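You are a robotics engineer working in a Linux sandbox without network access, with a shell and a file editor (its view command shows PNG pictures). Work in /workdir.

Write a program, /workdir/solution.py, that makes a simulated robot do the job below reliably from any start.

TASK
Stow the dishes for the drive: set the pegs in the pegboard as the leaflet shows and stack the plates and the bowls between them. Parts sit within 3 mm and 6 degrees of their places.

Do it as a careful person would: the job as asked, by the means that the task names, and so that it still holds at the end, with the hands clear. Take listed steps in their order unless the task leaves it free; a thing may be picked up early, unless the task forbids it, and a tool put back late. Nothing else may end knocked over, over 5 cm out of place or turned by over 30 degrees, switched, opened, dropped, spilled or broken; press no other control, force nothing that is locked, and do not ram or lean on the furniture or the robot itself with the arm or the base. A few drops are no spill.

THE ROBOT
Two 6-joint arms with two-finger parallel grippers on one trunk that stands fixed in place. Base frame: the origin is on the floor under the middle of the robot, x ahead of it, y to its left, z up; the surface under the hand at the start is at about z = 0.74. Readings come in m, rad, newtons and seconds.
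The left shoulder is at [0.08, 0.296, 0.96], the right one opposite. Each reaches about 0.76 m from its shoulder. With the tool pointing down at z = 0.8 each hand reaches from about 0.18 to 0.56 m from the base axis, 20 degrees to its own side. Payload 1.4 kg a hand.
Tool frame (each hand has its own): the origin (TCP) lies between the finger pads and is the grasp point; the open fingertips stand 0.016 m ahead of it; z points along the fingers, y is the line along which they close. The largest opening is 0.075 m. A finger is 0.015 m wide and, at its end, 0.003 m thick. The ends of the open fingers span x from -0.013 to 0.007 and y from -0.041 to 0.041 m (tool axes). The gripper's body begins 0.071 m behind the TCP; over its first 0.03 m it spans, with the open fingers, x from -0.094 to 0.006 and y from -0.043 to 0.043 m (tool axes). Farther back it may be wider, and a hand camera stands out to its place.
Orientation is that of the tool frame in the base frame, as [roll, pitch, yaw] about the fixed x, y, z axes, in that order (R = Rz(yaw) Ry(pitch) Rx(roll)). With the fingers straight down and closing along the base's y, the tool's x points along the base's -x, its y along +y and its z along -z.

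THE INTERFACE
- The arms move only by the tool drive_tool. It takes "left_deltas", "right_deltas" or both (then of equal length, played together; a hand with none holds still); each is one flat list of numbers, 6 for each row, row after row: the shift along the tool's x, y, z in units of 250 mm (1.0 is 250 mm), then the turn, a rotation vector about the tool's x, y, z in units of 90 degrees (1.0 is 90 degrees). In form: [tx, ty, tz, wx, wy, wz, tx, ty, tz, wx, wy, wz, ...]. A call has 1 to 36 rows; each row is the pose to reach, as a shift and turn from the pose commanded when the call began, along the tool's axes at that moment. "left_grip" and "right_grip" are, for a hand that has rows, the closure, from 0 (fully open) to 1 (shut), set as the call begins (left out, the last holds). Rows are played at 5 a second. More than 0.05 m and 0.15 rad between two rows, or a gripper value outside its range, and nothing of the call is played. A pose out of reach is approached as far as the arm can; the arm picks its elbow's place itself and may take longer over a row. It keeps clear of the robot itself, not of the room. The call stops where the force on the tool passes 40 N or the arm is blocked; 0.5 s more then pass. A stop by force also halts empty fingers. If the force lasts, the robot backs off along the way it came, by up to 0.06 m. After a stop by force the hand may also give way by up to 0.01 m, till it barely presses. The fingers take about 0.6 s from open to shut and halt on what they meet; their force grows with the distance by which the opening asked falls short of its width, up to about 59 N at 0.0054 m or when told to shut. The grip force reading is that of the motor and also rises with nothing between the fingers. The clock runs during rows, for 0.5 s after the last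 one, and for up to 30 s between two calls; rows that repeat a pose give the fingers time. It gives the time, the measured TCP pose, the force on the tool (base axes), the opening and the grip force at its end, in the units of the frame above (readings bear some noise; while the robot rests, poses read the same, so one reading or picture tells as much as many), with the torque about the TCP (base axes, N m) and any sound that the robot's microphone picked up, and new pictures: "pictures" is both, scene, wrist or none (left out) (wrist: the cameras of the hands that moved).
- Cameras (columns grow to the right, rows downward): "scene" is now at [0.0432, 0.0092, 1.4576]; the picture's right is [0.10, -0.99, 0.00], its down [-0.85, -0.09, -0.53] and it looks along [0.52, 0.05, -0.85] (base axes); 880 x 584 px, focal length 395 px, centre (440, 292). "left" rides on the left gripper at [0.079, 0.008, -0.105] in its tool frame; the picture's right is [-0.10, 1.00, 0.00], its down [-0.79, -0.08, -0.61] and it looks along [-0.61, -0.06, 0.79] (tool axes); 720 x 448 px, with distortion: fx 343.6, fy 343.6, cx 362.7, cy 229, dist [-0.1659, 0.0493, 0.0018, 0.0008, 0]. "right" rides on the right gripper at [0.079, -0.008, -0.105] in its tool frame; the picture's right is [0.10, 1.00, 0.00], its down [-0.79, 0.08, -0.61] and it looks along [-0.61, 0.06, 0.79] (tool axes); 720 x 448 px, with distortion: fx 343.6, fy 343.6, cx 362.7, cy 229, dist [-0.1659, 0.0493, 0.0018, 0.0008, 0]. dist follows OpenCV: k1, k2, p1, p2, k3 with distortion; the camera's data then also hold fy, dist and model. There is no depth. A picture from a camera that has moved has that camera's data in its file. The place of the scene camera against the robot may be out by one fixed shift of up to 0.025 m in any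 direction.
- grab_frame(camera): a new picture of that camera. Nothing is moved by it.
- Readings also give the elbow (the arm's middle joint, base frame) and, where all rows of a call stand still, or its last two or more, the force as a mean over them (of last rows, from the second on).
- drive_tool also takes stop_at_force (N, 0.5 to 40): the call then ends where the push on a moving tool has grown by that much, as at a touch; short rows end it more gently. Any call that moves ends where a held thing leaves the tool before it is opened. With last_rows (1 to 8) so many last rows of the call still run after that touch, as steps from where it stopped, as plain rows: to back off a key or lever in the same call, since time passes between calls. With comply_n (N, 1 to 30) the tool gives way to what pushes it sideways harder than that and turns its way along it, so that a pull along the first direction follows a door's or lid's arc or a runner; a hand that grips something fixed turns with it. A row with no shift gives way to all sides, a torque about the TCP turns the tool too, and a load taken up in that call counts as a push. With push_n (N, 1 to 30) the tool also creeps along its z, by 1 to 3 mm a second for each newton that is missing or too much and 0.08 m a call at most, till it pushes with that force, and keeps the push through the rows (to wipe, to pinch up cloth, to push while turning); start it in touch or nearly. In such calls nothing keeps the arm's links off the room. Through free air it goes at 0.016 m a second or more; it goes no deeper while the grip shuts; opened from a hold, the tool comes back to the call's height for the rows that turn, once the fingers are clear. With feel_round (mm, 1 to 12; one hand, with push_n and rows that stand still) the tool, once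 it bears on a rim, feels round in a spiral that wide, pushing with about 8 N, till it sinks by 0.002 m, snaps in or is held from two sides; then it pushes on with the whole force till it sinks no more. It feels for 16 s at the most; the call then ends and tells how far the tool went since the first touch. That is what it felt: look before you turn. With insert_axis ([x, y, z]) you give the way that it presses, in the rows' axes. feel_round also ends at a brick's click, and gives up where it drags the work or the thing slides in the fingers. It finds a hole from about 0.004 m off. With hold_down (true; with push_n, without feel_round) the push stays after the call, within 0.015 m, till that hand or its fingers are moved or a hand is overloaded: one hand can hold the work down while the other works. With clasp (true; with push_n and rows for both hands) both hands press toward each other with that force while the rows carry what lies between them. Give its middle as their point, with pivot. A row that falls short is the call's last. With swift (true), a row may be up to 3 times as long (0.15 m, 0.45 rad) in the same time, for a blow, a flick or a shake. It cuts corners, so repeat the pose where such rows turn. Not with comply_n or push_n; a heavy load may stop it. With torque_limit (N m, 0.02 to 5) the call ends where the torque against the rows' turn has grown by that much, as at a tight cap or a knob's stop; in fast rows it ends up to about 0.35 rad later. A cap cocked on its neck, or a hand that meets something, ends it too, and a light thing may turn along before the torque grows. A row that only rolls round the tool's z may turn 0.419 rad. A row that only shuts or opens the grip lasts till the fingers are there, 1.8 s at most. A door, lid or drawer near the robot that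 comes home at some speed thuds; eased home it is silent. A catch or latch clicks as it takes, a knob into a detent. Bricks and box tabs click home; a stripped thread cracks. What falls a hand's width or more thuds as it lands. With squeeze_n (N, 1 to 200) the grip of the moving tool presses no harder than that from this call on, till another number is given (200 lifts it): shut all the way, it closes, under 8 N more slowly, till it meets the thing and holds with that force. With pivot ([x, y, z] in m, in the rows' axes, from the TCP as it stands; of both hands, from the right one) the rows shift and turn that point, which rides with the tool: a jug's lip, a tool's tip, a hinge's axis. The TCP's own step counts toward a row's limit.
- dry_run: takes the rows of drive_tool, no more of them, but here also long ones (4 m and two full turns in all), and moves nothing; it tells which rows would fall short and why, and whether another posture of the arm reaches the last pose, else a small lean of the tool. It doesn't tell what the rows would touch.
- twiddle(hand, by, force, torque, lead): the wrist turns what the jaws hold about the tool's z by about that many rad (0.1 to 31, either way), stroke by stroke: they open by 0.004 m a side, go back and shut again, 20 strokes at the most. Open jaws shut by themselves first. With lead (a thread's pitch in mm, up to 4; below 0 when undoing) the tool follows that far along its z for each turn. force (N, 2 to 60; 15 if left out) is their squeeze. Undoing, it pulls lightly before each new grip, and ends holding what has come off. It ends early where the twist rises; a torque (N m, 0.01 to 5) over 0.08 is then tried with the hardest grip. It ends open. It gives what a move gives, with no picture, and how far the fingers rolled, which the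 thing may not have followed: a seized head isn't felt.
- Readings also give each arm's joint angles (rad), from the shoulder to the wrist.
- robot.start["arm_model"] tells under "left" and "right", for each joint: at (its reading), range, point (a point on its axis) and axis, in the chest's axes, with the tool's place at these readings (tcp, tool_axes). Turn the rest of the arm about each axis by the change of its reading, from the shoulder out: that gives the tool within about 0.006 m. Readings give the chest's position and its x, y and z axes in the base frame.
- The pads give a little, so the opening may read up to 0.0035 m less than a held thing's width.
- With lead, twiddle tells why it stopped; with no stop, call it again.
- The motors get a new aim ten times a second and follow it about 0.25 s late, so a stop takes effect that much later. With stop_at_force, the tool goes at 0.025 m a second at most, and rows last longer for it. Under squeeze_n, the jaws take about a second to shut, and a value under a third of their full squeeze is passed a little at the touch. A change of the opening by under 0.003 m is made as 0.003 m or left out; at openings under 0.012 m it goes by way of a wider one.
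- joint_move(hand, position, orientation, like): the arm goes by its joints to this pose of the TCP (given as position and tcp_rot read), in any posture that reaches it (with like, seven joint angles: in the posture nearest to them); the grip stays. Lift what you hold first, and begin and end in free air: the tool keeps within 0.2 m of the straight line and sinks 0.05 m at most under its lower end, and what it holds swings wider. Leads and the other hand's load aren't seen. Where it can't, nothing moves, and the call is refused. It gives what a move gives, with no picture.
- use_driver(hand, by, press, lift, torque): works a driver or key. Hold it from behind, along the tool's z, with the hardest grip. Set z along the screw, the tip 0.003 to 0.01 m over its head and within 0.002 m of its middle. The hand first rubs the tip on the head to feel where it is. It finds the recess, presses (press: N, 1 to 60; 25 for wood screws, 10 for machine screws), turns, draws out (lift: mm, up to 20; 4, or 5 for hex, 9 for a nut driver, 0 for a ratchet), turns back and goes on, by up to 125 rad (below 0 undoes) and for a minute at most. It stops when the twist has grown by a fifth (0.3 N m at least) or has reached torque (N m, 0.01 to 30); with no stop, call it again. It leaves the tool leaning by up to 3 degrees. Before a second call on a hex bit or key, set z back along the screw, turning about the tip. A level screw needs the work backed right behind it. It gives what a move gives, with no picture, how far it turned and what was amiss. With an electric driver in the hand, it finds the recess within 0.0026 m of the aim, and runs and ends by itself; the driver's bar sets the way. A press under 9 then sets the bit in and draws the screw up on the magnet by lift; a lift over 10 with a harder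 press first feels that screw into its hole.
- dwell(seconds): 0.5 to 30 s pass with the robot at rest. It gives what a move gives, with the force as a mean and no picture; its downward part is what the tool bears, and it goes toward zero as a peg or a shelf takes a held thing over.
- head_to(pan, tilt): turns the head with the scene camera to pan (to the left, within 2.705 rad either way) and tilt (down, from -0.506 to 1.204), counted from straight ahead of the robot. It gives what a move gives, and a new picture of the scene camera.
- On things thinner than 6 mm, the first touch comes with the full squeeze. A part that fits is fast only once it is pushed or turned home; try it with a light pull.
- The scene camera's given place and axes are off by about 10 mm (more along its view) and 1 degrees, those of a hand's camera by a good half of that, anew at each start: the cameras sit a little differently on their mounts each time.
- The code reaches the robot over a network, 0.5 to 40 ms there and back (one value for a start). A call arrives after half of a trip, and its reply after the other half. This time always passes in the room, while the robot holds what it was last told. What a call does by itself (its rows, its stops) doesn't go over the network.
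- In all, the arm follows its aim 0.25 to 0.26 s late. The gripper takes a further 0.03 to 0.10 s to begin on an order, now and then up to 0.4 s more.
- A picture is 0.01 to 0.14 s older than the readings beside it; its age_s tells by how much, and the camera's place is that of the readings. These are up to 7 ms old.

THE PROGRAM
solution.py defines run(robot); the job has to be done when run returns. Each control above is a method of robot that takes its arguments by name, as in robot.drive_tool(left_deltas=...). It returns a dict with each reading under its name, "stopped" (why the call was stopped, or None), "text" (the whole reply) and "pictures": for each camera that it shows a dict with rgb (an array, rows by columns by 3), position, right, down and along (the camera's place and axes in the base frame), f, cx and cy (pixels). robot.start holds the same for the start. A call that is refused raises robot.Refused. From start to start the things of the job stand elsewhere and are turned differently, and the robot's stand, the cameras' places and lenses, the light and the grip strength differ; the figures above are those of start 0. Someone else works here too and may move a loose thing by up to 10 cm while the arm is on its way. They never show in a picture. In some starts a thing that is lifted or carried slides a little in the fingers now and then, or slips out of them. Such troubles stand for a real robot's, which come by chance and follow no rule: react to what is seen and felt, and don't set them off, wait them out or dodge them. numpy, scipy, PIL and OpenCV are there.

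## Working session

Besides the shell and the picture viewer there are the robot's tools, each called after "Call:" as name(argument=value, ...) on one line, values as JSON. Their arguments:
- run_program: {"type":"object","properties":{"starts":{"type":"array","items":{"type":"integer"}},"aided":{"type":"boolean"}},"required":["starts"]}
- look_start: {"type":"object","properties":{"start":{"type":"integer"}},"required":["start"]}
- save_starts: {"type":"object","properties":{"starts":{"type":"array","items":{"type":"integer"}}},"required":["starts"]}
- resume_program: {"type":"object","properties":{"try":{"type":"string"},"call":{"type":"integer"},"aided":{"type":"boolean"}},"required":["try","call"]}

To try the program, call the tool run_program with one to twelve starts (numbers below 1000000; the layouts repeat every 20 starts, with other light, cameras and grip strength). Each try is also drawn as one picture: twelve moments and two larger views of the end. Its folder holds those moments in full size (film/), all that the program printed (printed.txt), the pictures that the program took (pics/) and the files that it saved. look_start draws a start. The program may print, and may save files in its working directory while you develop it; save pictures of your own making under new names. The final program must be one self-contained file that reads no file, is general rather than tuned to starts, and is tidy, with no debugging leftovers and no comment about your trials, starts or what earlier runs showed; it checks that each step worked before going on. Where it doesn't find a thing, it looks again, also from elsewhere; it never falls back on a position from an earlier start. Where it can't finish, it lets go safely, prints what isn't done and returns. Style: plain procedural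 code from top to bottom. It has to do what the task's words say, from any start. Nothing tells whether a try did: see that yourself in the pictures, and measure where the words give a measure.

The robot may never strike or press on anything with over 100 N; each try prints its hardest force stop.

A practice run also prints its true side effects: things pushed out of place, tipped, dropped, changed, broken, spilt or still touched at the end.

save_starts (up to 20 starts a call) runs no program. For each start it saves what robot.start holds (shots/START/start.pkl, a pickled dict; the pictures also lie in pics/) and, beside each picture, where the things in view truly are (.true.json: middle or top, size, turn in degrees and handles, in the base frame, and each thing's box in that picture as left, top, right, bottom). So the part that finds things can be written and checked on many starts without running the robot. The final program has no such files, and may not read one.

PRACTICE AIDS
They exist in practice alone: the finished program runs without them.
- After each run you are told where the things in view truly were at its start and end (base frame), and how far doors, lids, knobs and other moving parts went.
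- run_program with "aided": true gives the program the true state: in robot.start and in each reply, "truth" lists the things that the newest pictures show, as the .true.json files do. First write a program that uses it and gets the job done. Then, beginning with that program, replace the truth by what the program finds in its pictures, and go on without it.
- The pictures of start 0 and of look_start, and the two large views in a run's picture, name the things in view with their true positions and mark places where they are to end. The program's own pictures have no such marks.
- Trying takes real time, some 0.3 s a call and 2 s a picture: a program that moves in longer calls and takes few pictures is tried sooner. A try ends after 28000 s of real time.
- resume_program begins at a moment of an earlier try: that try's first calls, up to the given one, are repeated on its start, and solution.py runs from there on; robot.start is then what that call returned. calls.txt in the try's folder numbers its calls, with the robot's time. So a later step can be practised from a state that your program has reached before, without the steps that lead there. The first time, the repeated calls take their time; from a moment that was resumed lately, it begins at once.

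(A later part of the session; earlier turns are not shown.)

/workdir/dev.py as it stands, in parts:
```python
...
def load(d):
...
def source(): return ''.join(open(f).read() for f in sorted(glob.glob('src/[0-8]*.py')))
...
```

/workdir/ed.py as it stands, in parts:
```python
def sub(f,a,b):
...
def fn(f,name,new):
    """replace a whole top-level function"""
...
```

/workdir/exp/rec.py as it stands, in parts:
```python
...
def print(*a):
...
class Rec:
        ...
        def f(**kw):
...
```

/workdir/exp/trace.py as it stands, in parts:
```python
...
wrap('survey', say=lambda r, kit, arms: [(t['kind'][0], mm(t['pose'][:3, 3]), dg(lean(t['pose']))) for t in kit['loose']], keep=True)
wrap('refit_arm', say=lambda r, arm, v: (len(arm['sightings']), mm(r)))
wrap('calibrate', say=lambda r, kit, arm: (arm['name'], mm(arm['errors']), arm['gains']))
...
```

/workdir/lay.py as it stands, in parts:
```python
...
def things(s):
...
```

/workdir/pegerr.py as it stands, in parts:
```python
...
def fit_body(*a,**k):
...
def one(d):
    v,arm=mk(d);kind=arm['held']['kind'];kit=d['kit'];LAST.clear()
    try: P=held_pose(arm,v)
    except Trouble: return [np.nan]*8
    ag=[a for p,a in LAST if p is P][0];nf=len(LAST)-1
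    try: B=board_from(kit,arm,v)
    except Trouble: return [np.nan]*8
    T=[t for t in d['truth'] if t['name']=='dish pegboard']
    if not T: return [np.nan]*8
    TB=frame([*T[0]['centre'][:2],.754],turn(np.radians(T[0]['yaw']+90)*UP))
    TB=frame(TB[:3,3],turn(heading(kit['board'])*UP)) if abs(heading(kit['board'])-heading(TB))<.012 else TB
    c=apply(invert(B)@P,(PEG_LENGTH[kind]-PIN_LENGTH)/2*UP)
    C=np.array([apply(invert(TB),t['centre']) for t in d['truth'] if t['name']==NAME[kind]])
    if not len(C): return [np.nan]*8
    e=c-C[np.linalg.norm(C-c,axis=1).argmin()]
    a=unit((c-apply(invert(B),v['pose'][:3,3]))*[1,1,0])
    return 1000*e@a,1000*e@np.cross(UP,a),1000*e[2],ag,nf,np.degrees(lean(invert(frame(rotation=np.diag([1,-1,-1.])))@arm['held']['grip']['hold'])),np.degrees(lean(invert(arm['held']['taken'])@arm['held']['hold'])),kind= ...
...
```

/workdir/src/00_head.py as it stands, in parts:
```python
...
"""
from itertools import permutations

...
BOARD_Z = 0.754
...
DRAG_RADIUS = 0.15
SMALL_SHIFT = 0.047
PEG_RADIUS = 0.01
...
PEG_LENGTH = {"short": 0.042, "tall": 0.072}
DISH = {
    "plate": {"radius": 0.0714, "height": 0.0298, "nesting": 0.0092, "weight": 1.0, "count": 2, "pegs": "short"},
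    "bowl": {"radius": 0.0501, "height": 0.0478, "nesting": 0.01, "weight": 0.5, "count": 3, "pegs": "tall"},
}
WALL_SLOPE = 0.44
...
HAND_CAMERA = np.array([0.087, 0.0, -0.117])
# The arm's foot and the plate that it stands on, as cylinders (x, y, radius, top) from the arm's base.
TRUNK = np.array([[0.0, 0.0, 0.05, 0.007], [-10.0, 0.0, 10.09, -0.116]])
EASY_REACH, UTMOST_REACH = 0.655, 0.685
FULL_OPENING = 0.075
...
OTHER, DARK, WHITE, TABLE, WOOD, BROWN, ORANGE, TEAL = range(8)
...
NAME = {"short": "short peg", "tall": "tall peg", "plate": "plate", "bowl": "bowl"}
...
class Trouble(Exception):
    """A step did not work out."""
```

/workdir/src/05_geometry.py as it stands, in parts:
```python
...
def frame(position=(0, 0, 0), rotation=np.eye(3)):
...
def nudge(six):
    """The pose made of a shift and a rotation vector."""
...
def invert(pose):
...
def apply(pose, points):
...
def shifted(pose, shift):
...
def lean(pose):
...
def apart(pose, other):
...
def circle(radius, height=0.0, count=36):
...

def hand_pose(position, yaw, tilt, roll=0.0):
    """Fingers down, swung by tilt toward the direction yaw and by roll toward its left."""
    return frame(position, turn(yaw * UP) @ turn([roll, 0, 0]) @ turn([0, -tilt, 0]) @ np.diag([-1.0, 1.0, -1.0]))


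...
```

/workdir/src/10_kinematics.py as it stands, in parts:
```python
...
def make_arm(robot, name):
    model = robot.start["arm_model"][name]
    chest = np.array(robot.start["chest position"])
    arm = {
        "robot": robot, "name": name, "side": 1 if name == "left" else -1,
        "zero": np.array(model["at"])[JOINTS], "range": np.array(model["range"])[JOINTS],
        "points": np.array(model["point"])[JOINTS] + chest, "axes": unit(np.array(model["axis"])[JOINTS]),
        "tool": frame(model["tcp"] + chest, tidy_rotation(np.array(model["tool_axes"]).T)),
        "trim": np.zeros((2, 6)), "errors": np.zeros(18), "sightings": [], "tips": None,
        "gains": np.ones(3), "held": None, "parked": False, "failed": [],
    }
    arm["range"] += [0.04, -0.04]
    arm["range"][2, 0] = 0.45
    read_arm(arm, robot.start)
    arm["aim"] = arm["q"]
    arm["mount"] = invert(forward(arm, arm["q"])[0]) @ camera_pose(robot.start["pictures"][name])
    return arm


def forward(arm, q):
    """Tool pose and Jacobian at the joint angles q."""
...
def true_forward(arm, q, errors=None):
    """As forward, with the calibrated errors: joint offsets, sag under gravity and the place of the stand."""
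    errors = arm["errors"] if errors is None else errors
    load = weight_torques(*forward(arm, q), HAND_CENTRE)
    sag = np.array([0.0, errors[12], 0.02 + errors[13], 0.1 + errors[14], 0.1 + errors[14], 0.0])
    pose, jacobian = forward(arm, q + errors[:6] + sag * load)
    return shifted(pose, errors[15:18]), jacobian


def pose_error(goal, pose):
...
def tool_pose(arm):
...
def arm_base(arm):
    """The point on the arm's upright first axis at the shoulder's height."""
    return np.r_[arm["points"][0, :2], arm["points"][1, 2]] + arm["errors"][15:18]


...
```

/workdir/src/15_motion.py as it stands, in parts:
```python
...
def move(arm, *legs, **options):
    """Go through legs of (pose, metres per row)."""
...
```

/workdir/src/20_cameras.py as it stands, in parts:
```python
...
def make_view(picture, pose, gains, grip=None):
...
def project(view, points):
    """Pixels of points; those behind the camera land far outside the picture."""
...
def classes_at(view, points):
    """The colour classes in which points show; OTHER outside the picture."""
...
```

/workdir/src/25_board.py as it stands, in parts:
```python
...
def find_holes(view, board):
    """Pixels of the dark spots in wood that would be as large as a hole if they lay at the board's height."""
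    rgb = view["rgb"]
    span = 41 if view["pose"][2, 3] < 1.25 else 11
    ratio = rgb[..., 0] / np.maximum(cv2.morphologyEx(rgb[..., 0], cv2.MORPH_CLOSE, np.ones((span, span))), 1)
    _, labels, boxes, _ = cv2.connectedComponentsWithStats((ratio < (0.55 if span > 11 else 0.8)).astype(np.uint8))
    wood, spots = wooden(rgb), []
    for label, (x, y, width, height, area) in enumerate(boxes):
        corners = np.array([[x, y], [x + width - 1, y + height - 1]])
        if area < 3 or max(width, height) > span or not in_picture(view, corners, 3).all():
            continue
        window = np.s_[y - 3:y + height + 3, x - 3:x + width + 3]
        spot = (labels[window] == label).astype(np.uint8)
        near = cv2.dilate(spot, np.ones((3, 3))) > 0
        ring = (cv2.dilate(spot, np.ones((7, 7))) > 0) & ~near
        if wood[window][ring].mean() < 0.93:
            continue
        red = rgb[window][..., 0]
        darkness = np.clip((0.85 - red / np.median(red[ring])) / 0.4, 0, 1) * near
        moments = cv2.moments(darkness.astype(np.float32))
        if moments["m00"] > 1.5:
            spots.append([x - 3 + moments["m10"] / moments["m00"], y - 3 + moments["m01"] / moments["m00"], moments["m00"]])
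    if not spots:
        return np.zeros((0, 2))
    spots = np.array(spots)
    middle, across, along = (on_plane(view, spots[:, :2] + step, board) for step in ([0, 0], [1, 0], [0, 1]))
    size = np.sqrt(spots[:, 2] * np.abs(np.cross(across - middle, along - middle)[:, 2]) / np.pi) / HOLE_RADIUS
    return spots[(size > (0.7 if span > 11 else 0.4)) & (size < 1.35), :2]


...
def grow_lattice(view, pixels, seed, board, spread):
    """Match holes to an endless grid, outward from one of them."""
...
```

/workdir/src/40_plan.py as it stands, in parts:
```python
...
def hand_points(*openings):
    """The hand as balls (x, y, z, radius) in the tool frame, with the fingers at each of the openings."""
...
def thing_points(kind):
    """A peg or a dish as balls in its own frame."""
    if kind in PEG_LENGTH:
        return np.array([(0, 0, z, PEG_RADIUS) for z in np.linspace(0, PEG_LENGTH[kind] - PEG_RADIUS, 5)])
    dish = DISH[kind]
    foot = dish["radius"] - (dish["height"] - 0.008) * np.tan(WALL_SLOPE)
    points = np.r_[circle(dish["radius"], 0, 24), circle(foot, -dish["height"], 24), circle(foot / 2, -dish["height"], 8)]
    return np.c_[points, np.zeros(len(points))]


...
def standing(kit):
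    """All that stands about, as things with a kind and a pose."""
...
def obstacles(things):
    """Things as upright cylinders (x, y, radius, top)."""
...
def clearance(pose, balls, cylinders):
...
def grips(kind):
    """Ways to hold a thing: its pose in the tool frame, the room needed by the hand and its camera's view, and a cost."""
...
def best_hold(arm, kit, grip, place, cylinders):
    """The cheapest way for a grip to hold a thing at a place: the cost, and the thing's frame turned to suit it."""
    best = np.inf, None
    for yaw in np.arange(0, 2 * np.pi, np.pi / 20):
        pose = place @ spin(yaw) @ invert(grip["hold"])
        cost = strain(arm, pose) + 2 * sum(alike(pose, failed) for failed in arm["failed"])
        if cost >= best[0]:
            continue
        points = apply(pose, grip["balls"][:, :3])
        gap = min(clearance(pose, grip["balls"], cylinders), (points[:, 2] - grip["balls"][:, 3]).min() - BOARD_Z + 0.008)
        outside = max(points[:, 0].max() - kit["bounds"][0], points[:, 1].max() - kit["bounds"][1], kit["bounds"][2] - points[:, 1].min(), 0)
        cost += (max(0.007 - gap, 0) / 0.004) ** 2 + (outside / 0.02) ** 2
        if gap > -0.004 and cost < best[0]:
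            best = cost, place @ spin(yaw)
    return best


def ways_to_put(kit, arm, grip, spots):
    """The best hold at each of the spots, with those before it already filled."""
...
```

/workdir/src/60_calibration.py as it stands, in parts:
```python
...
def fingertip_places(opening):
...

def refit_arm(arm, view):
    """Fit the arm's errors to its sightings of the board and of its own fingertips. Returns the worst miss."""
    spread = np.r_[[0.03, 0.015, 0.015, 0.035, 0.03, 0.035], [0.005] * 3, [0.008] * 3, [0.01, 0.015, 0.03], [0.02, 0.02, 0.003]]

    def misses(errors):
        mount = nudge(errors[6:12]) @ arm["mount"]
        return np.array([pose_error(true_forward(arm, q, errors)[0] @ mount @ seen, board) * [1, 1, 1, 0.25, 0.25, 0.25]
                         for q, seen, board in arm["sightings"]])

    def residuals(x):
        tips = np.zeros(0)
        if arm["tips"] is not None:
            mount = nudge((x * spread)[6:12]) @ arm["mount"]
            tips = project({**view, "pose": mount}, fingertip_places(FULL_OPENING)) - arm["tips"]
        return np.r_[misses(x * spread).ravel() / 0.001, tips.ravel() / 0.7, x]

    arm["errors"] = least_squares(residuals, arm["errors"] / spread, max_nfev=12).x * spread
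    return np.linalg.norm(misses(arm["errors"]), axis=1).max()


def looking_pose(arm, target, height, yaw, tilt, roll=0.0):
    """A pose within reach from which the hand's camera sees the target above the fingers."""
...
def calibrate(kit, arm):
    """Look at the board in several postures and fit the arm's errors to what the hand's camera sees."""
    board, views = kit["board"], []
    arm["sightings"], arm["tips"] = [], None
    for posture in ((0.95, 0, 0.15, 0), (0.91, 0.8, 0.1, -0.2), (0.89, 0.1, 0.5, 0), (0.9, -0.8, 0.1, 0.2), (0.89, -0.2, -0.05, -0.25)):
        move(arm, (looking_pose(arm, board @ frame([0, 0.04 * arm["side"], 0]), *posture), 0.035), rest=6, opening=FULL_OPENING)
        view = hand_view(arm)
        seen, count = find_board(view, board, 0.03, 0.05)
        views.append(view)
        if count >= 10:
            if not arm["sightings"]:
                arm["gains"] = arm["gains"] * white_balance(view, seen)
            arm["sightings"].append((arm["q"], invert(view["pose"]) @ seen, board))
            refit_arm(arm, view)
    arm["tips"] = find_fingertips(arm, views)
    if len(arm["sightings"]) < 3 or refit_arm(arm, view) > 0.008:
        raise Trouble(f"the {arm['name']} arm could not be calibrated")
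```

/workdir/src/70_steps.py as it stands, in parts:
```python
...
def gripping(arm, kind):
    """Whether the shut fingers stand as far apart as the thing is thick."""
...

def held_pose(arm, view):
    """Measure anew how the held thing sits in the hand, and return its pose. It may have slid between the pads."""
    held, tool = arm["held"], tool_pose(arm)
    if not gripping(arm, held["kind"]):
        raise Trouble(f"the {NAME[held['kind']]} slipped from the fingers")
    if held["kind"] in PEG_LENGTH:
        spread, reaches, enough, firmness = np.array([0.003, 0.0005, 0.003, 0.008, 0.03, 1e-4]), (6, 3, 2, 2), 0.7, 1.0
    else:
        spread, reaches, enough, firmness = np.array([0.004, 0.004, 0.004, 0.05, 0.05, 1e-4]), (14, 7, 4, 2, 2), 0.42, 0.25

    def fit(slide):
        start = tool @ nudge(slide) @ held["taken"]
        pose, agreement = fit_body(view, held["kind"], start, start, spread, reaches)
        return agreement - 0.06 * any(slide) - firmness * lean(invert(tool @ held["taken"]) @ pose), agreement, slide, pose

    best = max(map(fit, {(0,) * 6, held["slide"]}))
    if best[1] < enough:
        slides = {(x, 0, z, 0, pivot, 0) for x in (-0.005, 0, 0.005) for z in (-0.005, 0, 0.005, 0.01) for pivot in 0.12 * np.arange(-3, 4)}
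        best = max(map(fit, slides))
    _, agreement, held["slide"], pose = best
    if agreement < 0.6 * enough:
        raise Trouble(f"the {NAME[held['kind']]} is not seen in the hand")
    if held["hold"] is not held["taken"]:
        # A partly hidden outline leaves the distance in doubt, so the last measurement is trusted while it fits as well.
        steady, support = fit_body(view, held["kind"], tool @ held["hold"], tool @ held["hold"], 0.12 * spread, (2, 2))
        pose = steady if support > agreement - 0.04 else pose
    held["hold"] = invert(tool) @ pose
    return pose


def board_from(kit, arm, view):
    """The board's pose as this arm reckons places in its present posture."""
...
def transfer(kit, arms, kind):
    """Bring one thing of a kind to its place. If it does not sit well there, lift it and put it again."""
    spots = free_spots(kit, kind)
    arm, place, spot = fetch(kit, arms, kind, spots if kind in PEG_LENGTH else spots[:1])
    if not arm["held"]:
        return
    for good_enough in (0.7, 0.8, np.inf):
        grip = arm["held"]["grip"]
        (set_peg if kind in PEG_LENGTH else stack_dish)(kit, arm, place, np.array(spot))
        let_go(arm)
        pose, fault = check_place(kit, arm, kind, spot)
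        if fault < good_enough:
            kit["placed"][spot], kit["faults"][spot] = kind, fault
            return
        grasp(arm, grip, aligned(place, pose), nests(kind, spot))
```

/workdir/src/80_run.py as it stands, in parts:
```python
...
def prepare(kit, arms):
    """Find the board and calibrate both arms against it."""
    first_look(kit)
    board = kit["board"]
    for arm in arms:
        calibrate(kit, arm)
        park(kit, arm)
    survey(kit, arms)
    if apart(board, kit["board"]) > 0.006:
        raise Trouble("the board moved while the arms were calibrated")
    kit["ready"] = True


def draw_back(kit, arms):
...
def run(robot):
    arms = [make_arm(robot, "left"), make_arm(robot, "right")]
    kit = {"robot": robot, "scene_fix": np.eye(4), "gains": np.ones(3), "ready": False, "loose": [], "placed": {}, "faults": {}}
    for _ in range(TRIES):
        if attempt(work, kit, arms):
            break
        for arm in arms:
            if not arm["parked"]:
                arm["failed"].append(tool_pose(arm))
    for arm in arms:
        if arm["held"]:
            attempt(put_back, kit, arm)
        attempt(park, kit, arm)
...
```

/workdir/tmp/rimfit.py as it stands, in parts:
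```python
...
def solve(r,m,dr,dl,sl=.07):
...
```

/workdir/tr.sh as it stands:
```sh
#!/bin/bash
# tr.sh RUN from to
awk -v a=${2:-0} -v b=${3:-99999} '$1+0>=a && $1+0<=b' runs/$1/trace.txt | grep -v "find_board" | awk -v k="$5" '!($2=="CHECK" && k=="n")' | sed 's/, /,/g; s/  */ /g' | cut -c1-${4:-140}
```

```bash
cd /workdir && sed -i 's/^SMALL_SHIFT = 0.047/SMALL_SHIFT = 0.044/; s/^EASY_REACH, UTMOST_REACH = 0.655, 0.685/EASY_REACH, UTMOST_REACH = 0.655, 0.69/' src/00_head.py && ./tr.sh 032_start122 345 360 150; cat > tmp/faults.py <<'E'
import sys,re
from dev import *
exec(source())
R=[]
for run in sorted(sum([glob.glob('runs/'+a+'*') for a in sys.argv[1:]],[])):
    log,notes=pickle.load(open(run+'/log.pkl','rb'));kind=None;n={'plate':-1,'bowl':-1};rows=[]
    final=log[-1][2].get('truth') or []
    def errs(T,kind):
        pegs=np.array([t['centre'] for t in T if t['name']==NAME[DISH[kind]['pegs']]])
        if len(pegs)<4: return None
        d=sorted([t['centre'] for t in T if kind in t['name'] and np.hypot(*(t['centre']-pegs.mean(0))[:2])<.02],key=lambda c:c[2])
        return [1000*np.hypot(*(c-pegs.mean(0))[:2]) for c in d]
    for l in open(run+'/trace.txt'):
        w=l.split()
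        if len(w)>3 and w[1]=='transfer': kind=w[3];att=0
        if len(w)>3 and w[1]=='check_place' and kind in DISH:
            i=int(w[0]);e=errs(log[i][2]['truth'],kind);f=errs(final,kind);att+=1
            if e and f: R.append((kind=='bowl',len(e)-1,att,3*float(w[3]),e[-1],f[len(e)-1] if len(f)>=len(e) else np.nan,int(run.split('start')[1])))
R=np.array(R)
for b in(0,1):
    for l in range(2+b):
        m=(R[:,0]==b)&(R[:,1]==l);A=R[m]
        print('bowl' if b else 'plate',l,len(A),'seen',np.percentile(A[:,3],[25,50,75,90,100]).round(1),'true',np.percentile(A[:,4],[25,50,75,90,100]).round(1),'final',np.nanpercentile(A[:,5],[25,50,75,90,100]).round(1),'diff',(A[:,4]-A[:,3]).mean().round(2),(A[:,4]-A[:,3]).std().round(2))
print(R[(R[:,3]>1.6)|(R[:,5]>1.9)|(R[:,2]>1)].round(1))
E
PYTHONPATH=.:$PYTHONPATH python3 tmp/faults.py 030_ 031_ 032_
```

```text
345 track_board ([-0.7,-0.8,-1.2],[0.0,0.0,-0.0])
345 sight ('thing',[0.1,0.2,0.7],'axis',[-1.0,0.3],'hold',[1.1,-45.3,28.2],0.63)
346 track_board ([0.0,-0.0,-0.1],[-0.0,0.0,-0.0])
346 sight ('thing',[0.1,0.2,25.9],'axis',[-2.0,0.7],'hold',[1.1,-45.3,28.2],0.63)
347 settle ([-2.1,-0.1],-1.4)
349 settle ([-0.6,0.6],-2.3)
350 track_board ([-0.5,-0.7,-0.2],[-0.0,0.1,-0.0])
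350 sight ('thing',[1.9,0.2,2.5],'axis',[-0.7,0.4],'hold',[0.8,-45.2,28.1],0.57)
350 settle ([-1.4,-0.1],-2.5)
352 settle ([0.2,-0.3],-2.6)
353 track_board ([0.0,0.7,-0.3],[0.0,0.0,0.0])
353 sight ('thing',[0.7,-0.1,3.0],'axis',[-0.4,0.6],'hold',[0.7,-45.2,28.0],0.59)
355 lower (753.7,'off',0.6,[487.7,51.2,754.3])
355 let_go [487.7,51.9,802.1]
357 set_fingers (33.8,0.1)
359 track_board ([1.8,1.2,2.1],[-0.0,-0.2,0.1])
359 CHECK [-0.7,-0.3,-1.1] [-0.5,0.3] 0.72
359 check_place fault 0.66
359 transfer ======== bowl t=480 real=806
359 plan ('left',1.6,[477.0,-105.4,787.9],[487.8,53.5,811.8],-9.0)
plate 0 35 seen [0.4 0.6 0.9 1.2 2. ] true [0.6 0.8 1.1 1.3 2.1] final [0.6 0.8 1.1 1.3 2.2] diff 0.2 0.36
plate 1 36 seen [0.4 0.6 0.9 1.2 2.5] true [0.5 0.8 1.1 1.3 2.8] final [0.6 0.7 1.1 1.4 1.5] diff 0.1 0.38
bowl 0 40 seen [0.5 0.8 1.5 2.4 3.2] true [0.7 1.  1.5 2.6 3.4] final [0.6 0.9 1.3 2.  2.6] diff 0.13 0.3
bowl 1 37 seen [0.8 1.  1.5 1.7 2.3] true [0.7 1.  1.5 2.  2.8] final [0.7 1.  1.3 1.5 2.1] diff 0.01 0.34
bowl 2 41 seen [0.5 1.  1.6 2.1 2.4] true [0.6 1.1 1.6 1.8 2.7] final [0.6 0.8 1.3 1.6 2.1] diff 0.01 0.25
[[  1.    2.    1.    1.6   1.5   1.5 100. ]
 [  0.    0.    1.    2.    2.1   2.2 103. ]
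 [  1.    2.    1.    2.    1.8   1.8 104. ]
 [  1.    1.    1.    1.6   1.5   1.5 109. ]
 [  1.    1.    1.    2.2   2.5   1.1 110. ]
 [  1.    1.    2.    0.7   1.1   1.1 110. ]
 [  1.    0.    1.    2.6   3.3   2.2 112. ]
 [  1.    0.    2.    3.    3.4   2.2 112. ]
 [  1.    0.    3.    3.2   3.4   2.2 112. ]
 [  1.    1.    1.    2.3   2.8   1.4 112. ]
 [  1.    1.    2.    1.5   1.4   1.4 112. ]
 [  1.    2.    1.    2.    2.1   2.1 113. ]
 [  1.    0.    1.    1.7   1.5   1.5 114. ]
 [  1.    1.    1.    1.6   1.5   0.8 114. ]
 [  1.    2.    1.    2.2   1.8   1.5 114. ]
 [  1.    2.    2.    1.2   1.5   1.5 114. ]
 [  1.    0.    1.    2.4   2.7   1.3 116. ]
 [  1.    0.    2.    1.7   1.3   1.3 116. ]
 [  1.    1.    1.    1.7   2.    2.  116. ]
 [  1.    2.    1.    2.4   2.7   0.6 117. ]
 [  1.    2.    2.    0.5   0.6   0.6 117. ]
 [  1.    0.    1.    2.3   2.3   2.  118. ]
 [  1.    0.    2.    2.5   2.4   2.  118. ]
 [  1.    0.    3.    2.    2.    2.  118. ]
 [  1.    1.    1.    1.2   2.    2.  119. ]
 [  1.    2.    1.    1.7   1.6   1.6 130. ]
 [  1.    2.    1.    2.1   2.5   0.6 170. ]
 [  1.    2.    2.    0.4   0.6   0.6 170. ]
 [  0.    1.    1.    2.5   2.8   1.3 107. ]
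 [  0.    1.    2.    1.1   0.9   1.3 107. ]
 [  1.    2.    1.    2.2   1.8   0.2 107. ]
 [  1.    2.    2.    0.3   0.2   0.2 107. ]
 [  1.    2.    1.    1.6   1.6   1.6 112. ]
 [  1.    1.    1.    1.9   2.1   2.1 121. ]
 [  1.    0.    1.    2.    2.6   2.6 122. ]
 [  1.    2.    1.    2.1   1.8   0.8 190. ]
 [  1.    2.    2.    0.9   0.8   0.8 190. ]
 [  1.    2.    1.    2.2   2.2   0.  230. ]
 [  1.    2.    2.    0.4   0.    0.  230. ]
 [  0.    1.    1.    1.6   0.5   0.5 250. ]]
```

```bash
cd /workdir && sed -i 's/for good_enough in (0.7, 0.8, np.inf):/for good_enough in (0.65, 0.75, 0.85, np.inf):/' src/70_steps.py && cat jumps.py; cat > tmp/jumps2.py <<'E'
import sys
from dev import *
for run in sorted(sum([glob.glob('runs/'+a+'*') for a in sys.argv[1:]],[])):
    try: log,notes=pickle.load(open(run+'/log.pkl','rb'))
    except Exception: continue
    seen={};out=[]
    for i,(n,kw,r) in enumerate(log):
        if 'truth' not in r or not r['pictures']: continue
        for t in r['truth']:
            if t['name'] in('camping plate','camping bowl','dish pegboard','peg holder') and t['foot_top_z'][0]<.7415:
                c=np.array(t['centre']);S=seen.setdefault(t['name'],[])
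                if i>10 and S and min(np.linalg.norm(c-s) for s in S)>.012: out.append((i,t['name'][-5:],(c[:2]*1000).round().tolist(),round(1000*min(np.linalg.norm(c-s) for s in S))))
                S.append(c)
    if out: print(run[5:],out[:4])
E
PYTHONPATH=.:$PYTHONPATH python3 tmp/jumps2.py 02[0-5]_ 030_ 031_ 032_
```

```text
# print changes in truth of things between consecutive pictures that show them
import sys,pickle,numpy as np
for run in sys.argv[1:]:
    log,notes=pickle.load(open(f'runs/{run}/log.pkl','rb'))
    for i,(n,kw,r) in enumerate(log):
        if r.get('stopped'): print(run,i,r['stopped'][:200]); print(r['text'][:700])
r=log[0][2]['truth'];print(r[0],r[1],r[9])
021_start11 [(342, ' bowl', [531.0, -414.0], 59)]
023_start10 [(51, 'board', [651.0, 61.0], 25)]
023_start30 [(53, 'board', [657.0, 56.0], 19)]
025_start10 [(59, 'board', [636.0, 60.0], 12), (61, 'board', [622.0, 63.0], 14), (63, 'board', [609.0, 65.0], 13)]
025_start30 [(57, 'board', [633.0, 60.0], 13), (59, 'board', [620.0, 61.0], 13), (61, 'board', [608.0, 63.0], 12)]
025_start50 [(52, 'board', [654.0, 55.0], 12), (56, 'board', [632.0, 55.0], 12), (58, 'board', [620.0, 55.0], 12), (60, 'board', [608.0, 55.0], 12)]
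030_start107 [(445, ' bowl', [479.0, -75.0], 60)]
030_start110 [(51, 'board', [656.0, 56.0], 12), (57, 'board', [622.0, 61.0], 13), (59, 'board', [610.0, 63.0], 12), (398, ' bowl', [440.0, -267.0], 79)]
031_start114 [(336, ' bowl', [361.0, -185.0], 67)]
031_start119 [(396, ' bowl', [634.0, -356.0], 79)]
031_start130 [(76, 'board', [634.0, 57.0], 12)]
031_start190 [(56, 'board', [635.0, 56.0], 12), (242, 'board', [614.0, 62.0], 14)]
032_start123 [(379, ' bowl', [558.0, -330.0], 48)]
032_start190 [(482, ' bowl', [632.0, -279.0], 46)]
032_start210 [(502, ' bowl', [650.0, -168.0], 49)]
032_start230 [(299, 'plate', [559.0, 322.0], 67)]
```

```bash
cd /workdir && cat src/[0-8]*.py > tmp/final.py && python3 -m pyflakes tmp/final.py; wc tmp/final.py; awk 'length>120 {print FILENAME":"FNR": "$0}' src/*.py | cut -c5- | sed 's/^\([0-9]*\)_[a-z]*.py/\1/'
```

```text
 1510  9765 73561 tmp/final.py
15:29:     """Command the arm's present pose outright. Rows count from the commanded pose, which a stop of either arm changes."""
20:17:     return make_view(picture, tool @ nudge(arm["errors"][6:12]) @ arm["mount"], arm["gains"], tool if arm["held"] else None)
25:40:             spots.append([x - 3 + moments["m10"] / moments["m00"], y - 3 + moments["m01"] / moments["m00"], moments["m00"]])
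25:84:     pose, nodes, error = max((grow_lattice(view, pixels, seed, board, spread) for seed in seeds), key=lambda fit: len(fit[1]))
25:96:         astray = np.sum(classes_at(view, apply(option, inside)) == TABLE) + np.sum(classes_at(view, apply(option, beside)) == WOOD)
30:5:     return np.r_[circle(PEG_RADIUS), circle(PEG_RADIUS, length - 0.007), circle(0.0086, length - 0.0031), circle(0.005, length)]
30:104:             slopes = np.transpose([misses(prior @ nudge(off + 1e-5 * step)) - miss for step in np.eye(6)]) / 1e-5 * spread
30:106:             step = np.linalg.solve(slopes.T @ (trust[:, None] * slopes) + np.eye(6), -slopes.T @ (trust * miss) - off / spread)
30:117:     return max((fit_body(view, "board", start, board, spread, (6, 3, 2), pegs) for start in starts), key=lambda fit: fit[1])[0]
40:7:     balls += [(x, y, z, 0.006) for x in np.linspace(-0.09, 0.003, 6) for y in np.linspace(-0.048, 0.048, 6) for z in (-0.072, -0.1)]
40:12:         balls += [(x, way * side, z, 0) for way in (-1, 1) for side in sides for x in np.linspace(edge, 0.005, int(2 + (0.005 - edge) / 0.014))]
40:22:     points = np.r_[circle(dish["radius"], 0, 24), circle(foot, -dish["height"], 24), circle(foot / 2, -dish["height"], 8)]
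40:50:             cylinders.append((*pose[:2, 3], DISH[kind]["radius"], pose[2, 3] + DISH[kind]["radius"] * np.sin(lean(pose))))
40:76:     near_limits = np.maximum([(stretch - 0.445) / 0.018, (0.04 - room) / 0.012, (bend - 1.25) / 0.12, (abs(roll) - 1.6) / 0.2], 0)
40:81:     """Ways to hold a thing: its pose in the tool frame, the room needed by the hand and its camera's view, and a cost."""
40:98:         grip.update(kind=kind, opening=opening, balls=np.r_[hand_points(opening, 0.018 if kind in PEG_LENGTH else 0.008), view])
40:115:         gap = min(clearance(pose, grip["balls"], cylinders), (points[:, 2] - grip["balls"][:, 3]).min() - BOARD_Z + 0.008)
40:116:         outside = max(points[:, 0].max() - kit["bounds"][0], points[:, 1].max() - kit["bounds"][1], kit["bounds"][2] - points[:, 1].min(), 0)
40:149:     others = [obstacles(other for other in standing(kit) if other["kind"] != kind or apart(other["pose"], thing["pose"]) > 0.015)
40:158:                         ways[t, p] = {"cost": cost, "arm": arm, "grip": grip, "thing": things[t], "take": take, "put": put, "spot": spots[p]}
40:169:     (_, put), spot = min(((ways_to_put(kit, arm, arm["held"], [spot])[0], spot) for spot in spots), key=lambda option: option[0][0])
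60:24:     spread = np.r_[[0.03, 0.015, 0.015, 0.035, 0.03, 0.035], [0.005] * 3, [0.008] * 3, [0.01, 0.015, 0.03], [0.02, 0.02, 0.003]]
60:58:     for posture in ((0.95, 0, 0.15, 0), (0.91, 0.8, 0.1, -0.2), (0.89, 0.1, 0.5, 0), (0.9, -0.8, 0.1, 0.2), (0.89, -0.2, -0.05, -0.25)):
60:59:         move(arm, (looking_pose(arm, board @ frame([0, 0.04 * arm["side"], 0]), *posture), 0.035), rest=6, opening=FULL_OPENING)
70:21:         spread, reaches, enough, firmness = np.array([0.004, 0.004, 0.004, 0.05, 0.05, 1e-4]), (14, 7, 4, 2, 2), 0.42, 0.25
70:26:         return agreement - 0.06 * any(slide) - firmness * lean(invert(tool @ held["taken"]) @ pose), agreement, slide, pose
70:30:         slides = {(x, 0, z, 0, pivot, 0) for x in (-0.005, 0, 0.005) for z in (-0.005, 0, 0.005, 0.01) for pivot in 0.12 * np.arange(-3, 4)}
70:36:         # A partly hidden outline leaves the distance in doubt, so the last measurement is trusted while it fits as well.
70:140:     """Look at a thing just released. Returns its pose, and its distance or lean from its spot in parts of the tolerance."""
70:167:     for farther, aside in 0.0013 * np.array([(0, 0), (0, 0), (1, 0), (-1, 0), (0, 1), (0, -1), (2, 0), (-2, 0), (3, 0), (-3, 0)]):
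70:222:     """Take a thing for one of the spots, unless one is in a hand. Returns the arm, the pose to put it in and the spot."""
75:18:     """The hole of the front row and the pull on it that bring the board within reach, clear of all else and near its old place."""
75:27:                 cost = reach > UTMOST_REACH, apart(board, kit["board"]) > SMALL_SHIFT, reach + 0.05 * np.linalg.norm(shift)
80:60:     kit = {"robot": robot, "scene_fix": np.eye(4), "gains": np.ones(3), "ready": False, "loose": [], "placed": {}, "faults": {}}
python3.13: No module named pyflakes
```

```bash
cd /workdir && cp -r src old/src_v8 && cat > tmp/e1.py <<'E'
from ed import *
sub('15','''"""Command the arm's present pose outright. Rows count from the commanded pose, which a stop of either arm changes."""''','''"""Command the arm's present pose outright, as rows count from the last command and a stop of either arm alters it."""''')
sub('15','''as rows count from the last command and a stop of either arm alters it.''','''since rows count from a command that a stop of either arm alters.''')
sub('20','''    return make_view(picture, tool @ nudge(arm["errors"][6:12]) @ arm["mount"], arm["gains"], tool if arm["held"] else None)
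''','''    camera = tool @ nudge(arm["errors"][CAMERA_ERRORS]) @ arm["mount"]
    return make_view(picture, camera, arm["gains"], tool if arm["held"] else None)
''')
sub('00','''# The arm's foot and''','''# An arm's calibrated errors are one vector with these parts.
JOINT_ERRORS, CAMERA_ERRORS, SAG_ERRORS, STAND_ERRORS = slice(0, 6), slice(6, 12), slice(12, 15), slice(15, 18)
ERROR_SPREAD = np.r_[0.03, 0.015, 0.015, 0.035, 0.03, 0.035, 0.005, 0.005, 0.005, 0.008, 0.008, 0.008,
                     0.01, 0.015, 0.03, 0.02, 0.02, 0.003]
# The arm's foot and''')
sub('10','''    sag = np.array([0.0, errors[12], 0.02 + errors[13], 0.1 + errors[14], 0.1 + errors[14], 0.0])
    pose, jacobian = forward(arm, q + errors[:6] + sag * load)
    return shifted(pose, errors[15:18]), jacobian
''','''    shoulder, elbow, wrist = errors[SAG_ERRORS] + [0.0, 0.02, 0.1]
    pose, jacobian = forward(arm, q + errors[JOINT_ERRORS] + load * [0, shoulder, elbow, wrist, wrist, 0])
    return shifted(pose, errors[STAND_ERRORS]), jacobian
''')
sub('10','arm["errors"][15:18]','arm["errors"][STAND_ERRORS]')
sub('10','np.zeros(18)','np.zeros_like(ERROR_SPREAD)')
sub('25','''        if moments["m00"] > 1.5:
            spots.append([x - 3 + moments["m10"] / moments["m00"], y - 3 + moments["m01"] / moments["m00"], moments["m00"]])
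''','''        mass = moments["m00"]
        if mass > 1.5:
            spots.append([x - 3 + moments["m10"] / mass, y - 3 + moments["m01"] / mass, mass])
''')
sub('25','''    pose, nodes, error = max((grow_lattice(view, pixels, seed, board, spread) for seed in seeds), key=lambda fit: len(fit[1]))
''','''    fits = [grow_lattice(view, pixels, seed, board, spread) for seed in seeds]
    pose, nodes, error = max(fits, key=lambda fit: len(fit[1]))
''')
sub('25','''        astray = np.sum(classes_at(view, apply(option, inside)) == TABLE) + np.sum(classes_at(view, apply(option, beside)) == WOOD)
''','''        astray = np.sum(classes_at(view, apply(option, inside)) == TABLE)
        astray += np.sum(classes_at(view, apply(option, beside)) == WOOD)
''')
sub('30','''    return np.r_[circle(PEG_RADIUS), circle(PEG_RADIUS, length - 0.007), circle(0.0086, length - 0.0031), circle(0.005, length)]
''','''    rings = (PEG_RADIUS, 0.0), (PEG_RADIUS, length - 0.007), (0.0086, length - 0.0031), (0.005, length)
    return np.concatenate([circle(radius, height) for radius, height in rings])
''')
sub('30','''            slopes = np.transpose([misses(prior @ nudge(off + 1e-5 * step)) - miss for step in np.eye(6)]) / 1e-5 * spread
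            trust = weights / (1 + (miss / (softness * reach)) ** 2) ** 2
            step = np.linalg.solve(slopes.T @ (trust[:, None] * slopes) + np.eye(6), -slopes.T @ (trust * miss) - off / spread)
''','''            slopes = np.array([misses(prior @ nudge(off + step)) - miss for step in 1e-5 * np.eye(6)]).T / 1e-5 * spread
            trusted = slopes.T * weights / (1 + (miss / (softness * reach)) ** 2) ** 2
            step = np.linalg.solve(trusted @ slopes + np.eye(6), -trusted @ miss - off / spread)
''')
sub('30','''    return max((fit_body(view, "board", start, board, spread, (6, 3, 2), pegs) for start in starts), key=lambda fit: fit[1])[0]
''','''    fits = [fit_body(view, "board", start, board, spread, (6, 3, 2), pegs) for start in starts]
    return max(fits, key=lambda fit: fit[1])[0]
''')
sub('40','''    balls += [(x, y, z, 0.006) for x in np.linspace(-0.09, 0.003, 6) for y in np.linspace(-0.048, 0.048, 6) for z in (-0.072, -0.1)]
''','''    body = product(np.linspace(-0.09, 0.003, 6), np.linspace(-0.048, 0.048, 6), (-0.072, -0.1))
    balls += [(x, y, z, 0.006) for x, y, z in body]
''')
sub('40','''        balls += [(x, way * side, z, 0) for way in (-1, 1) for side in sides for x in np.linspace(edge, 0.005, int(2 + (0.005 - edge) / 0.014))]
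''','''        width = np.linspace(edge, 0.005, int(2 + (0.005 - edge) / 0.014))
        balls += [(x, way * side, z, 0) for way, side, x in product((-1, 1), sides, width)]
''')
sub('00','from itertools import permutations','from itertools import permutations, product')
sub('40','''    dish = DISH[kind]
    foot = dish["radius"] - (dish["height"] - 0.008) * np.tan(WALL_SLOPE)
    points = np.r_[circle(dish["radius"], 0, 24), circle(foot, -dish["height"], 24), circle(foot / 2, -dish["height"], 8)]
''','''    radius, height = DISH[kind]["radius"], DISH[kind]["height"]
    foot = radius - (height - 0.008) * np.tan(WALL_SLOPE)
    points = np.r_[circle(radius, 0, 24), circle(foot, -height, 24), circle(foot / 2, -height, 8)]
''')
sub('40','''            cylinders.append((*pose[:2, 3], DISH[kind]["radius"], pose[2, 3] + DISH[kind]["radius"] * np.sin(lean(pose))))
''','''            radius = DISH[kind]["radius"]
            cylinders.append((*pose[:2, 3], radius, pose[2, 3] + radius * np.sin(lean(pose))))
''')
sub('40','''    near_limits = np.maximum([(stretch - 0.445) / 0.018, (0.04 - room) / 0.012, (bend - 1.25) / 0.12, (abs(roll) - 1.6) / 0.2], 0)
''','''    excess = np.array([stretch - 0.445, 0.04 - room, bend - 1.25, abs(roll) - 1.6])
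    near_limits = np.maximum(excess / [0.018, 0.012, 0.12, 0.2], 0)
''')
sub('40','''"""Ways to hold a thing: its pose in the tool frame, the room needed by the hand and its camera's view, and a cost."""''','''"""Ways to hold a thing: its pose in the tool frame, the room that the hand and its view need, and a cost."""''')
sub('40','''        grip.update(kind=kind, opening=opening, balls=np.r_[hand_points(opening, 0.018 if kind in PEG_LENGTH else 0.008), view])
''','''        hand = hand_points(opening, 0.018 if kind in PEG_LENGTH else 0.008)
        grip.update(kind=kind, opening=opening, balls=np.r_[hand, view])
''')
sub('40','''        points = apply(pose, grip["balls"][:, :3])
        gap = min(clearance(pose, grip["balls"], cylinders), (points[:, 2] - grip["balls"][:, 3]).min() - BOARD_Z + 0.008)
        outside = max(points[:, 0].max() - kit["bounds"][0], points[:, 1].max() - kit["bounds"][1], kit["bounds"][2] - points[:, 1].min(), 0)
''','''        x, y, z = apply(pose, balls[:, :3]).T
        gap = min(clearance(pose, balls, cylinders), (z - balls[:, 3]).min() - BOARD_Z + 0.008)
        outside = max(x.max() - back, y.max() - left, right - y.min(), 0)
''')
sub('40','''    best = np.inf, None
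''','''    best, balls, (back, left, right) = (np.inf, None), grip["balls"], kit["bounds"]
''')
sub('40','''    others = [obstacles(other for other in standing(kit) if other["kind"] != kind or apart(other["pose"], thing["pose"]) > 0.015)
              for thing in things]
''','''    others = [obstacles(other for other in standing(kit)
                        if other["kind"] != kind or apart(other["pose"], thing["pose"]) > 0.015) for thing in things]
''')
sub('40','''    for arm in arms:
        for grip in grips(kind):
            takes = [best_hold(arm, kit, grip, thing["pose"], cylinders) for thing, cylinders in zip(things, others)]
            for p, (put_cost, put) in enumerate(ways_to_put(kit, arm, grip, spots)):
                for t, (take_cost, take) in enumerate(takes):
                    cost = min(grip["cost"] + take_cost + put_cost + 0.5 * arm["parked"], 100)
                    if (t, p) not in ways or cost < ways[t, p]["cost"]:
                        ways[t, p] = {"cost": cost, "arm": arm, "grip": grip, "thing": things[t], "take": take, "put": put, "spot": spots[p]}
''','''    for arm, grip in product(arms, grips(kind)):
        takes = [best_hold(arm, kit, grip, thing["pose"], cylinders) for thing, cylinders in zip(things, others)]
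        puts = ways_to_put(kit, arm, grip, spots)
        for (p, (put_cost, put)), (t, (take_cost, take)) in product(enumerate(puts), enumerate(takes)):
            cost = min(grip["cost"] + take_cost + put_cost + 0.5 * arm["parked"], 100)
            if (t, p) not in ways or cost < ways[t, p]["cost"]:
                ways[t, p] = {"cost": cost, "arm": arm, "grip": grip, "thing": things[t], "take": take,
                              "put": put, "spot": spots[p]}
''')
sub('40','''    (_, put), spot = min(((ways_to_put(kit, arm, arm["held"], [spot])[0], spot) for spot in spots), key=lambda option: option[0][0])
''','''    options = [(*ways_to_put(kit, arm, arm["held"], [spot])[0], spot) for spot in spots]
    _, put, spot = min(options, key=lambda option: option[0])
''')
fn('60','refit_arm','''
def refit_arm(arm, view):
    """Fit the arm's errors to its sightings of the board and of its own fingertips. Returns the worst miss."""
    def misses(errors):
        mount = nudge(errors[CAMERA_ERRORS]) @ arm["mount"]
        return np.array([pose_error(true_forward(arm, q, errors)[0] @ mount @ seen, board) * [1, 1, 1, 0.25, 0.25, 0.25]
                         for q, seen, board in arm["sightings"]])

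    def residuals(x):
        errors, tips = x * ERROR_SPREAD, np.zeros(0)
        if arm["tips"] is not None:
            mount = nudge(errors[CAMERA_ERRORS]) @ arm["mount"]
            tips = project({**view, "pose": mount}, fingertip_places(FULL_OPENING)) - arm["tips"]
        return np.r_[misses(errors).ravel() / 0.001, tips.ravel() / 0.7, x]

    arm["errors"] = least_squares(residuals, arm["errors"] / ERROR_SPREAD, max_nfev=12).x * ERROR_SPREAD
    return np.linalg.norm(misses(arm["errors"]), axis=1).max()
''')
sub('60','''    board, views = kit["board"], []
    arm["sightings"], arm["tips"] = [], None
    for posture in ((0.95, 0, 0.15, 0), (0.91, 0.8, 0.1, -0.2), (0.89, 0.1, 0.5, 0), (0.9, -0.8, 0.1, 0.2), (0.89, -0.2, -0.05, -0.25)):
        move(arm, (looking_pose(arm, board @ frame([0, 0.04 * arm["side"], 0]), *posture), 0.035), rest=6, opening=FULL_OPENING)
''','''    board, views = kit["board"], []
    arm["sightings"], arm["tips"] = [], None
    for height, yaw, tilt, roll in LOOKING_POSTURES:
        pose = looking_pose(arm, board @ frame([0, 0.04 * arm["side"], 0]), height, yaw, tilt, roll)
        move(arm, (pose, 0.035), rest=6, opening=FULL_OPENING)
''')
sub('60','yaw, tilt, roll=0.0):','yaw, tilt, roll):')
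sub('00','''# The arm's foot and''','''LOOKING_POSTURES = [(0.95, 0, 0.15, 0), (0.91, 0.8, 0.1, -0.2), (0.89, 0.1, 0.5, 0), (0.9, -0.8, 0.1, 0.2),
                    (0.89, -0.2, -0.05, -0.25)]
# The arm's foot and''')
fn('70','held_pose','''
def held_pose(arm, view):
    """Measure anew how the held thing sits in the hand, and return its pose. It may have slid between the pads."""
    held, kind, tool = arm["held"], arm["held"]["kind"], tool_pose(arm)
    if not gripping(arm, kind):
        raise Trouble(f"the {NAME[kind]} slipped from the fingers")
    if kind in PEG_LENGTH:
        spread, reaches, enough, firmness = np.array([0.003, 0.0005, 0.003, 0.008, 0.03, 1e-4]), (6, 3, 2, 2), 0.7, 1.0
    else:
        spread, reaches, enough, firmness = np.r_[[0.004] * 3, 0.05, 0.05, 1e-4], (14, 7, 4, 2, 2), 0.42, 0.25

    def fit(slide):
        start = tool @ nudge(slide) @ held["taken"]
        pose, agreement = fit_body(view, kind, start, start, spread, reaches)
        merit = agreement - 0.06 * any(slide) - firmness * lean(invert(tool @ held["taken"]) @ pose)
        return merit, agreement, slide, pose

    best = max(map(fit, {(0,) * 6, held["slide"]}))
    if best[1] < enough:
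        slides = product((-0.005, 0, 0.005), [0], (-0.005, 0, 0.005, 0.01), [0], 0.12 * np.arange(-3, 4), [0])
        best = max(map(fit, slides))
    _, agreement, held["slide"], pose = best
    if agreement < 0.6 * enough:
        raise Trouble(f"the {NAME[kind]} is not seen in the hand")
    if held["hold"] is not held["taken"]:
        # A partly hidden outline leaves the distance in doubt, so the last measurement counts while it fits as well.
        steady, support = fit_body(view, kind, tool @ held["hold"], tool @ held["hold"], 0.12 * spread, (2, 2))
        pose = steady if support > agreement - 0.04 else pose
    held["hold"] = invert(tool) @ pose
    return pose
''')
sub('70','''"""Look at a thing just released. Returns its pose, and its distance or lean from its spot in parts of the tolerance."""''','''"""Look at a thing just released. Returns its pose, and how far it is off its spot as a share of the tolerance."""''')
sub('70','''    for farther, aside in 0.0013 * np.array([(0, 0), (0, 0), (1, 0), (-1, 0), (0, 1), (0, -1), (2, 0), (-2, 0), (3, 0), (-3, 0)]):
''','''    pecks = [(0, 0), (0, 0), (1, 0), (-1, 0), (0, 1), (0, -1), (2, 0), (-2, 0), (3, 0), (-3, 0)]
    for farther, aside in 0.0013 * np.array(pecks):
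''')
sub('70','''"""Take a thing for one of the spots, unless one is in a hand. Returns the arm, the pose to put it in and the spot."""''','''"""Take a thing for one of the spots, unless one is in a hand. Returns the arm, the thing's goal and the spot."""''')
sub('75','''"""The hole of the front row and the pull on it that bring the board within reach, clear of all else and near its old place."""''','''"""The front hole and the pull on it that bring the board within reach, clear of all else and little moved."""''')
sub('75','''                cost = reach > UTMOST_REACH, apart(board, kit["board"]) > SMALL_SHIFT, reach + 0.05 * np.linalg.norm(shift)
                options.append((cost, hole, shift))
''','''                too_far = reach > UTMOST_REACH, apart(board, kit["board"]) > SMALL_SHIFT
                options.append(((*too_far, reach + 0.05 * np.linalg.norm(shift)), hole, shift))
''')
sub('80','''    kit = {"robot": robot, "scene_fix": np.eye(4), "gains": np.ones(3), "ready": False, "loose": [], "placed": {}, "faults": {}}
''','''    kit = {"robot": robot, "scene_fix": np.eye(4), "gains": np.ones(3), "ready": False,
           "loose": [], "placed": {}, "faults": {}}
''')
E
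PYTHONPATH=.:$PYTHONPATH python3 tmp/e1.py; awk 'length>120 {print FILENAME":"FNR": "$0}' src/*.py
cat > lint.py <<'E'
import ast,sys,builtins,symtable,collections,re
s=open(sys.argv[1]).read();T=ast.parse(s)
top=symtable.symtable(s,'x','exec');G={x.get_name() for x in top.get_symbols() if x.is_assigned() or x.is_imported() or x.is_namespace()}
loads=collections.Counter(n.id for n in ast.walk(T) if isinstance(n,ast.Name) and isinstance(n.ctx,ast.Load))
print('unused globals',[g for g in G if not loads[g]])
def walk(t):
    for x in t.get_symbols():
        if x.is_global() and x.get_name() not in G and not hasattr(builtins,x.get_name()): print('undefined',t.get_name(),x.get_name())
    for c in t.get_children(): walk(c)
walk(top)
for f in T.body:
    if isinstance(f,ast.FunctionDef):
        L={n.id for n in ast.walk(f) if isinstance(n,ast.Name) and isinstance(n.ctx,ast.Load)}
        S={n.id for n in ast.walk(f) if isinstance(n,ast.Name) and isinstance(n.ctx,ast.Store)}|{a.arg for a in ast.walk(f) if isinstance(a,ast.arg)}
        if S-L-{'_'}: print('unused',f.name,S-L-{'_'})
        if S&G: print('shadow',f.name,S&G)
print('blank runs',[m.start() for m in re.finditer(r'\n{4,}',s)],'trailing',bool(re.search(r'[ \t]\n',s)),repr(s[-30:]))
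E
cat src/[0-8]*.py > tmp/final.py; python3 lint.py tmp/final.py; python3 disherr.py; python3 pegerr.py | head -5
```

```text
unused globals []
shadow creep {'attempt'}
shadow find_holes {'across'}
shadow trace_peg {'run'}
shadow peg_scores {'sight', 'run'}
shadow ways_to_put {'sight'}
shadow plan {'take'}
unused park {'kit'}
blank runs [] trailing False '[kind]} does not sit well")\n\n\n'
plate 0 69 mean [-0.09 -0.23  0.04] std [0.43 0.35 0.39] max 1.3 rms 0.61
plate 1 69 mean [ 0.08 -0.3   0.11] std [0.49 0.33 0.34] max 1.4 rms 0.67
bowl  0 84 mean [ 0.35 -0.12 -0.21] std [0.65 0.42 0.44] max 2.0 rms 0.86
bowl  1 75 mean [ 0.03 -0.16 -0.07] std [0.4  0.37 0.34] max 1.1 rms 0.57
bowl  2 78 mean [-0.16 -0.13  0.1 ] std [0.52 0.42 0.32] max 1.4 rms 0.7
rms 0.695
nan 0 slide searches 15
short 0 17 66 mean [ 0.12  0.28 -0.04] std [1.02 0.67 0.44] max [2.8 1.7 1.1] ag [0.84 0.91 1.   1.  ] lean 0.8
short 17 32 135 mean [-0.07  0.17  0.2 ] std [0.88 0.71 0.35] max [2.4 1.9 1. ] ag [0.89 0.93 1.   1.  ] lean 1.1
short 32 47 105 mean [ 0.18  0.16 -0.19] std [0.99 0.76 0.52] max [4.6 2.3 1.9] ag [0.81 0.85 0.97 1.  ] lean 0.7
short 47 60 122 mean [0.47 0.23 0.03] std [1.05 0.63 0.33] max [3.5 1.9 1. ] ag [0.72 0.88 0.97 1.  ] lean 1.4
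```

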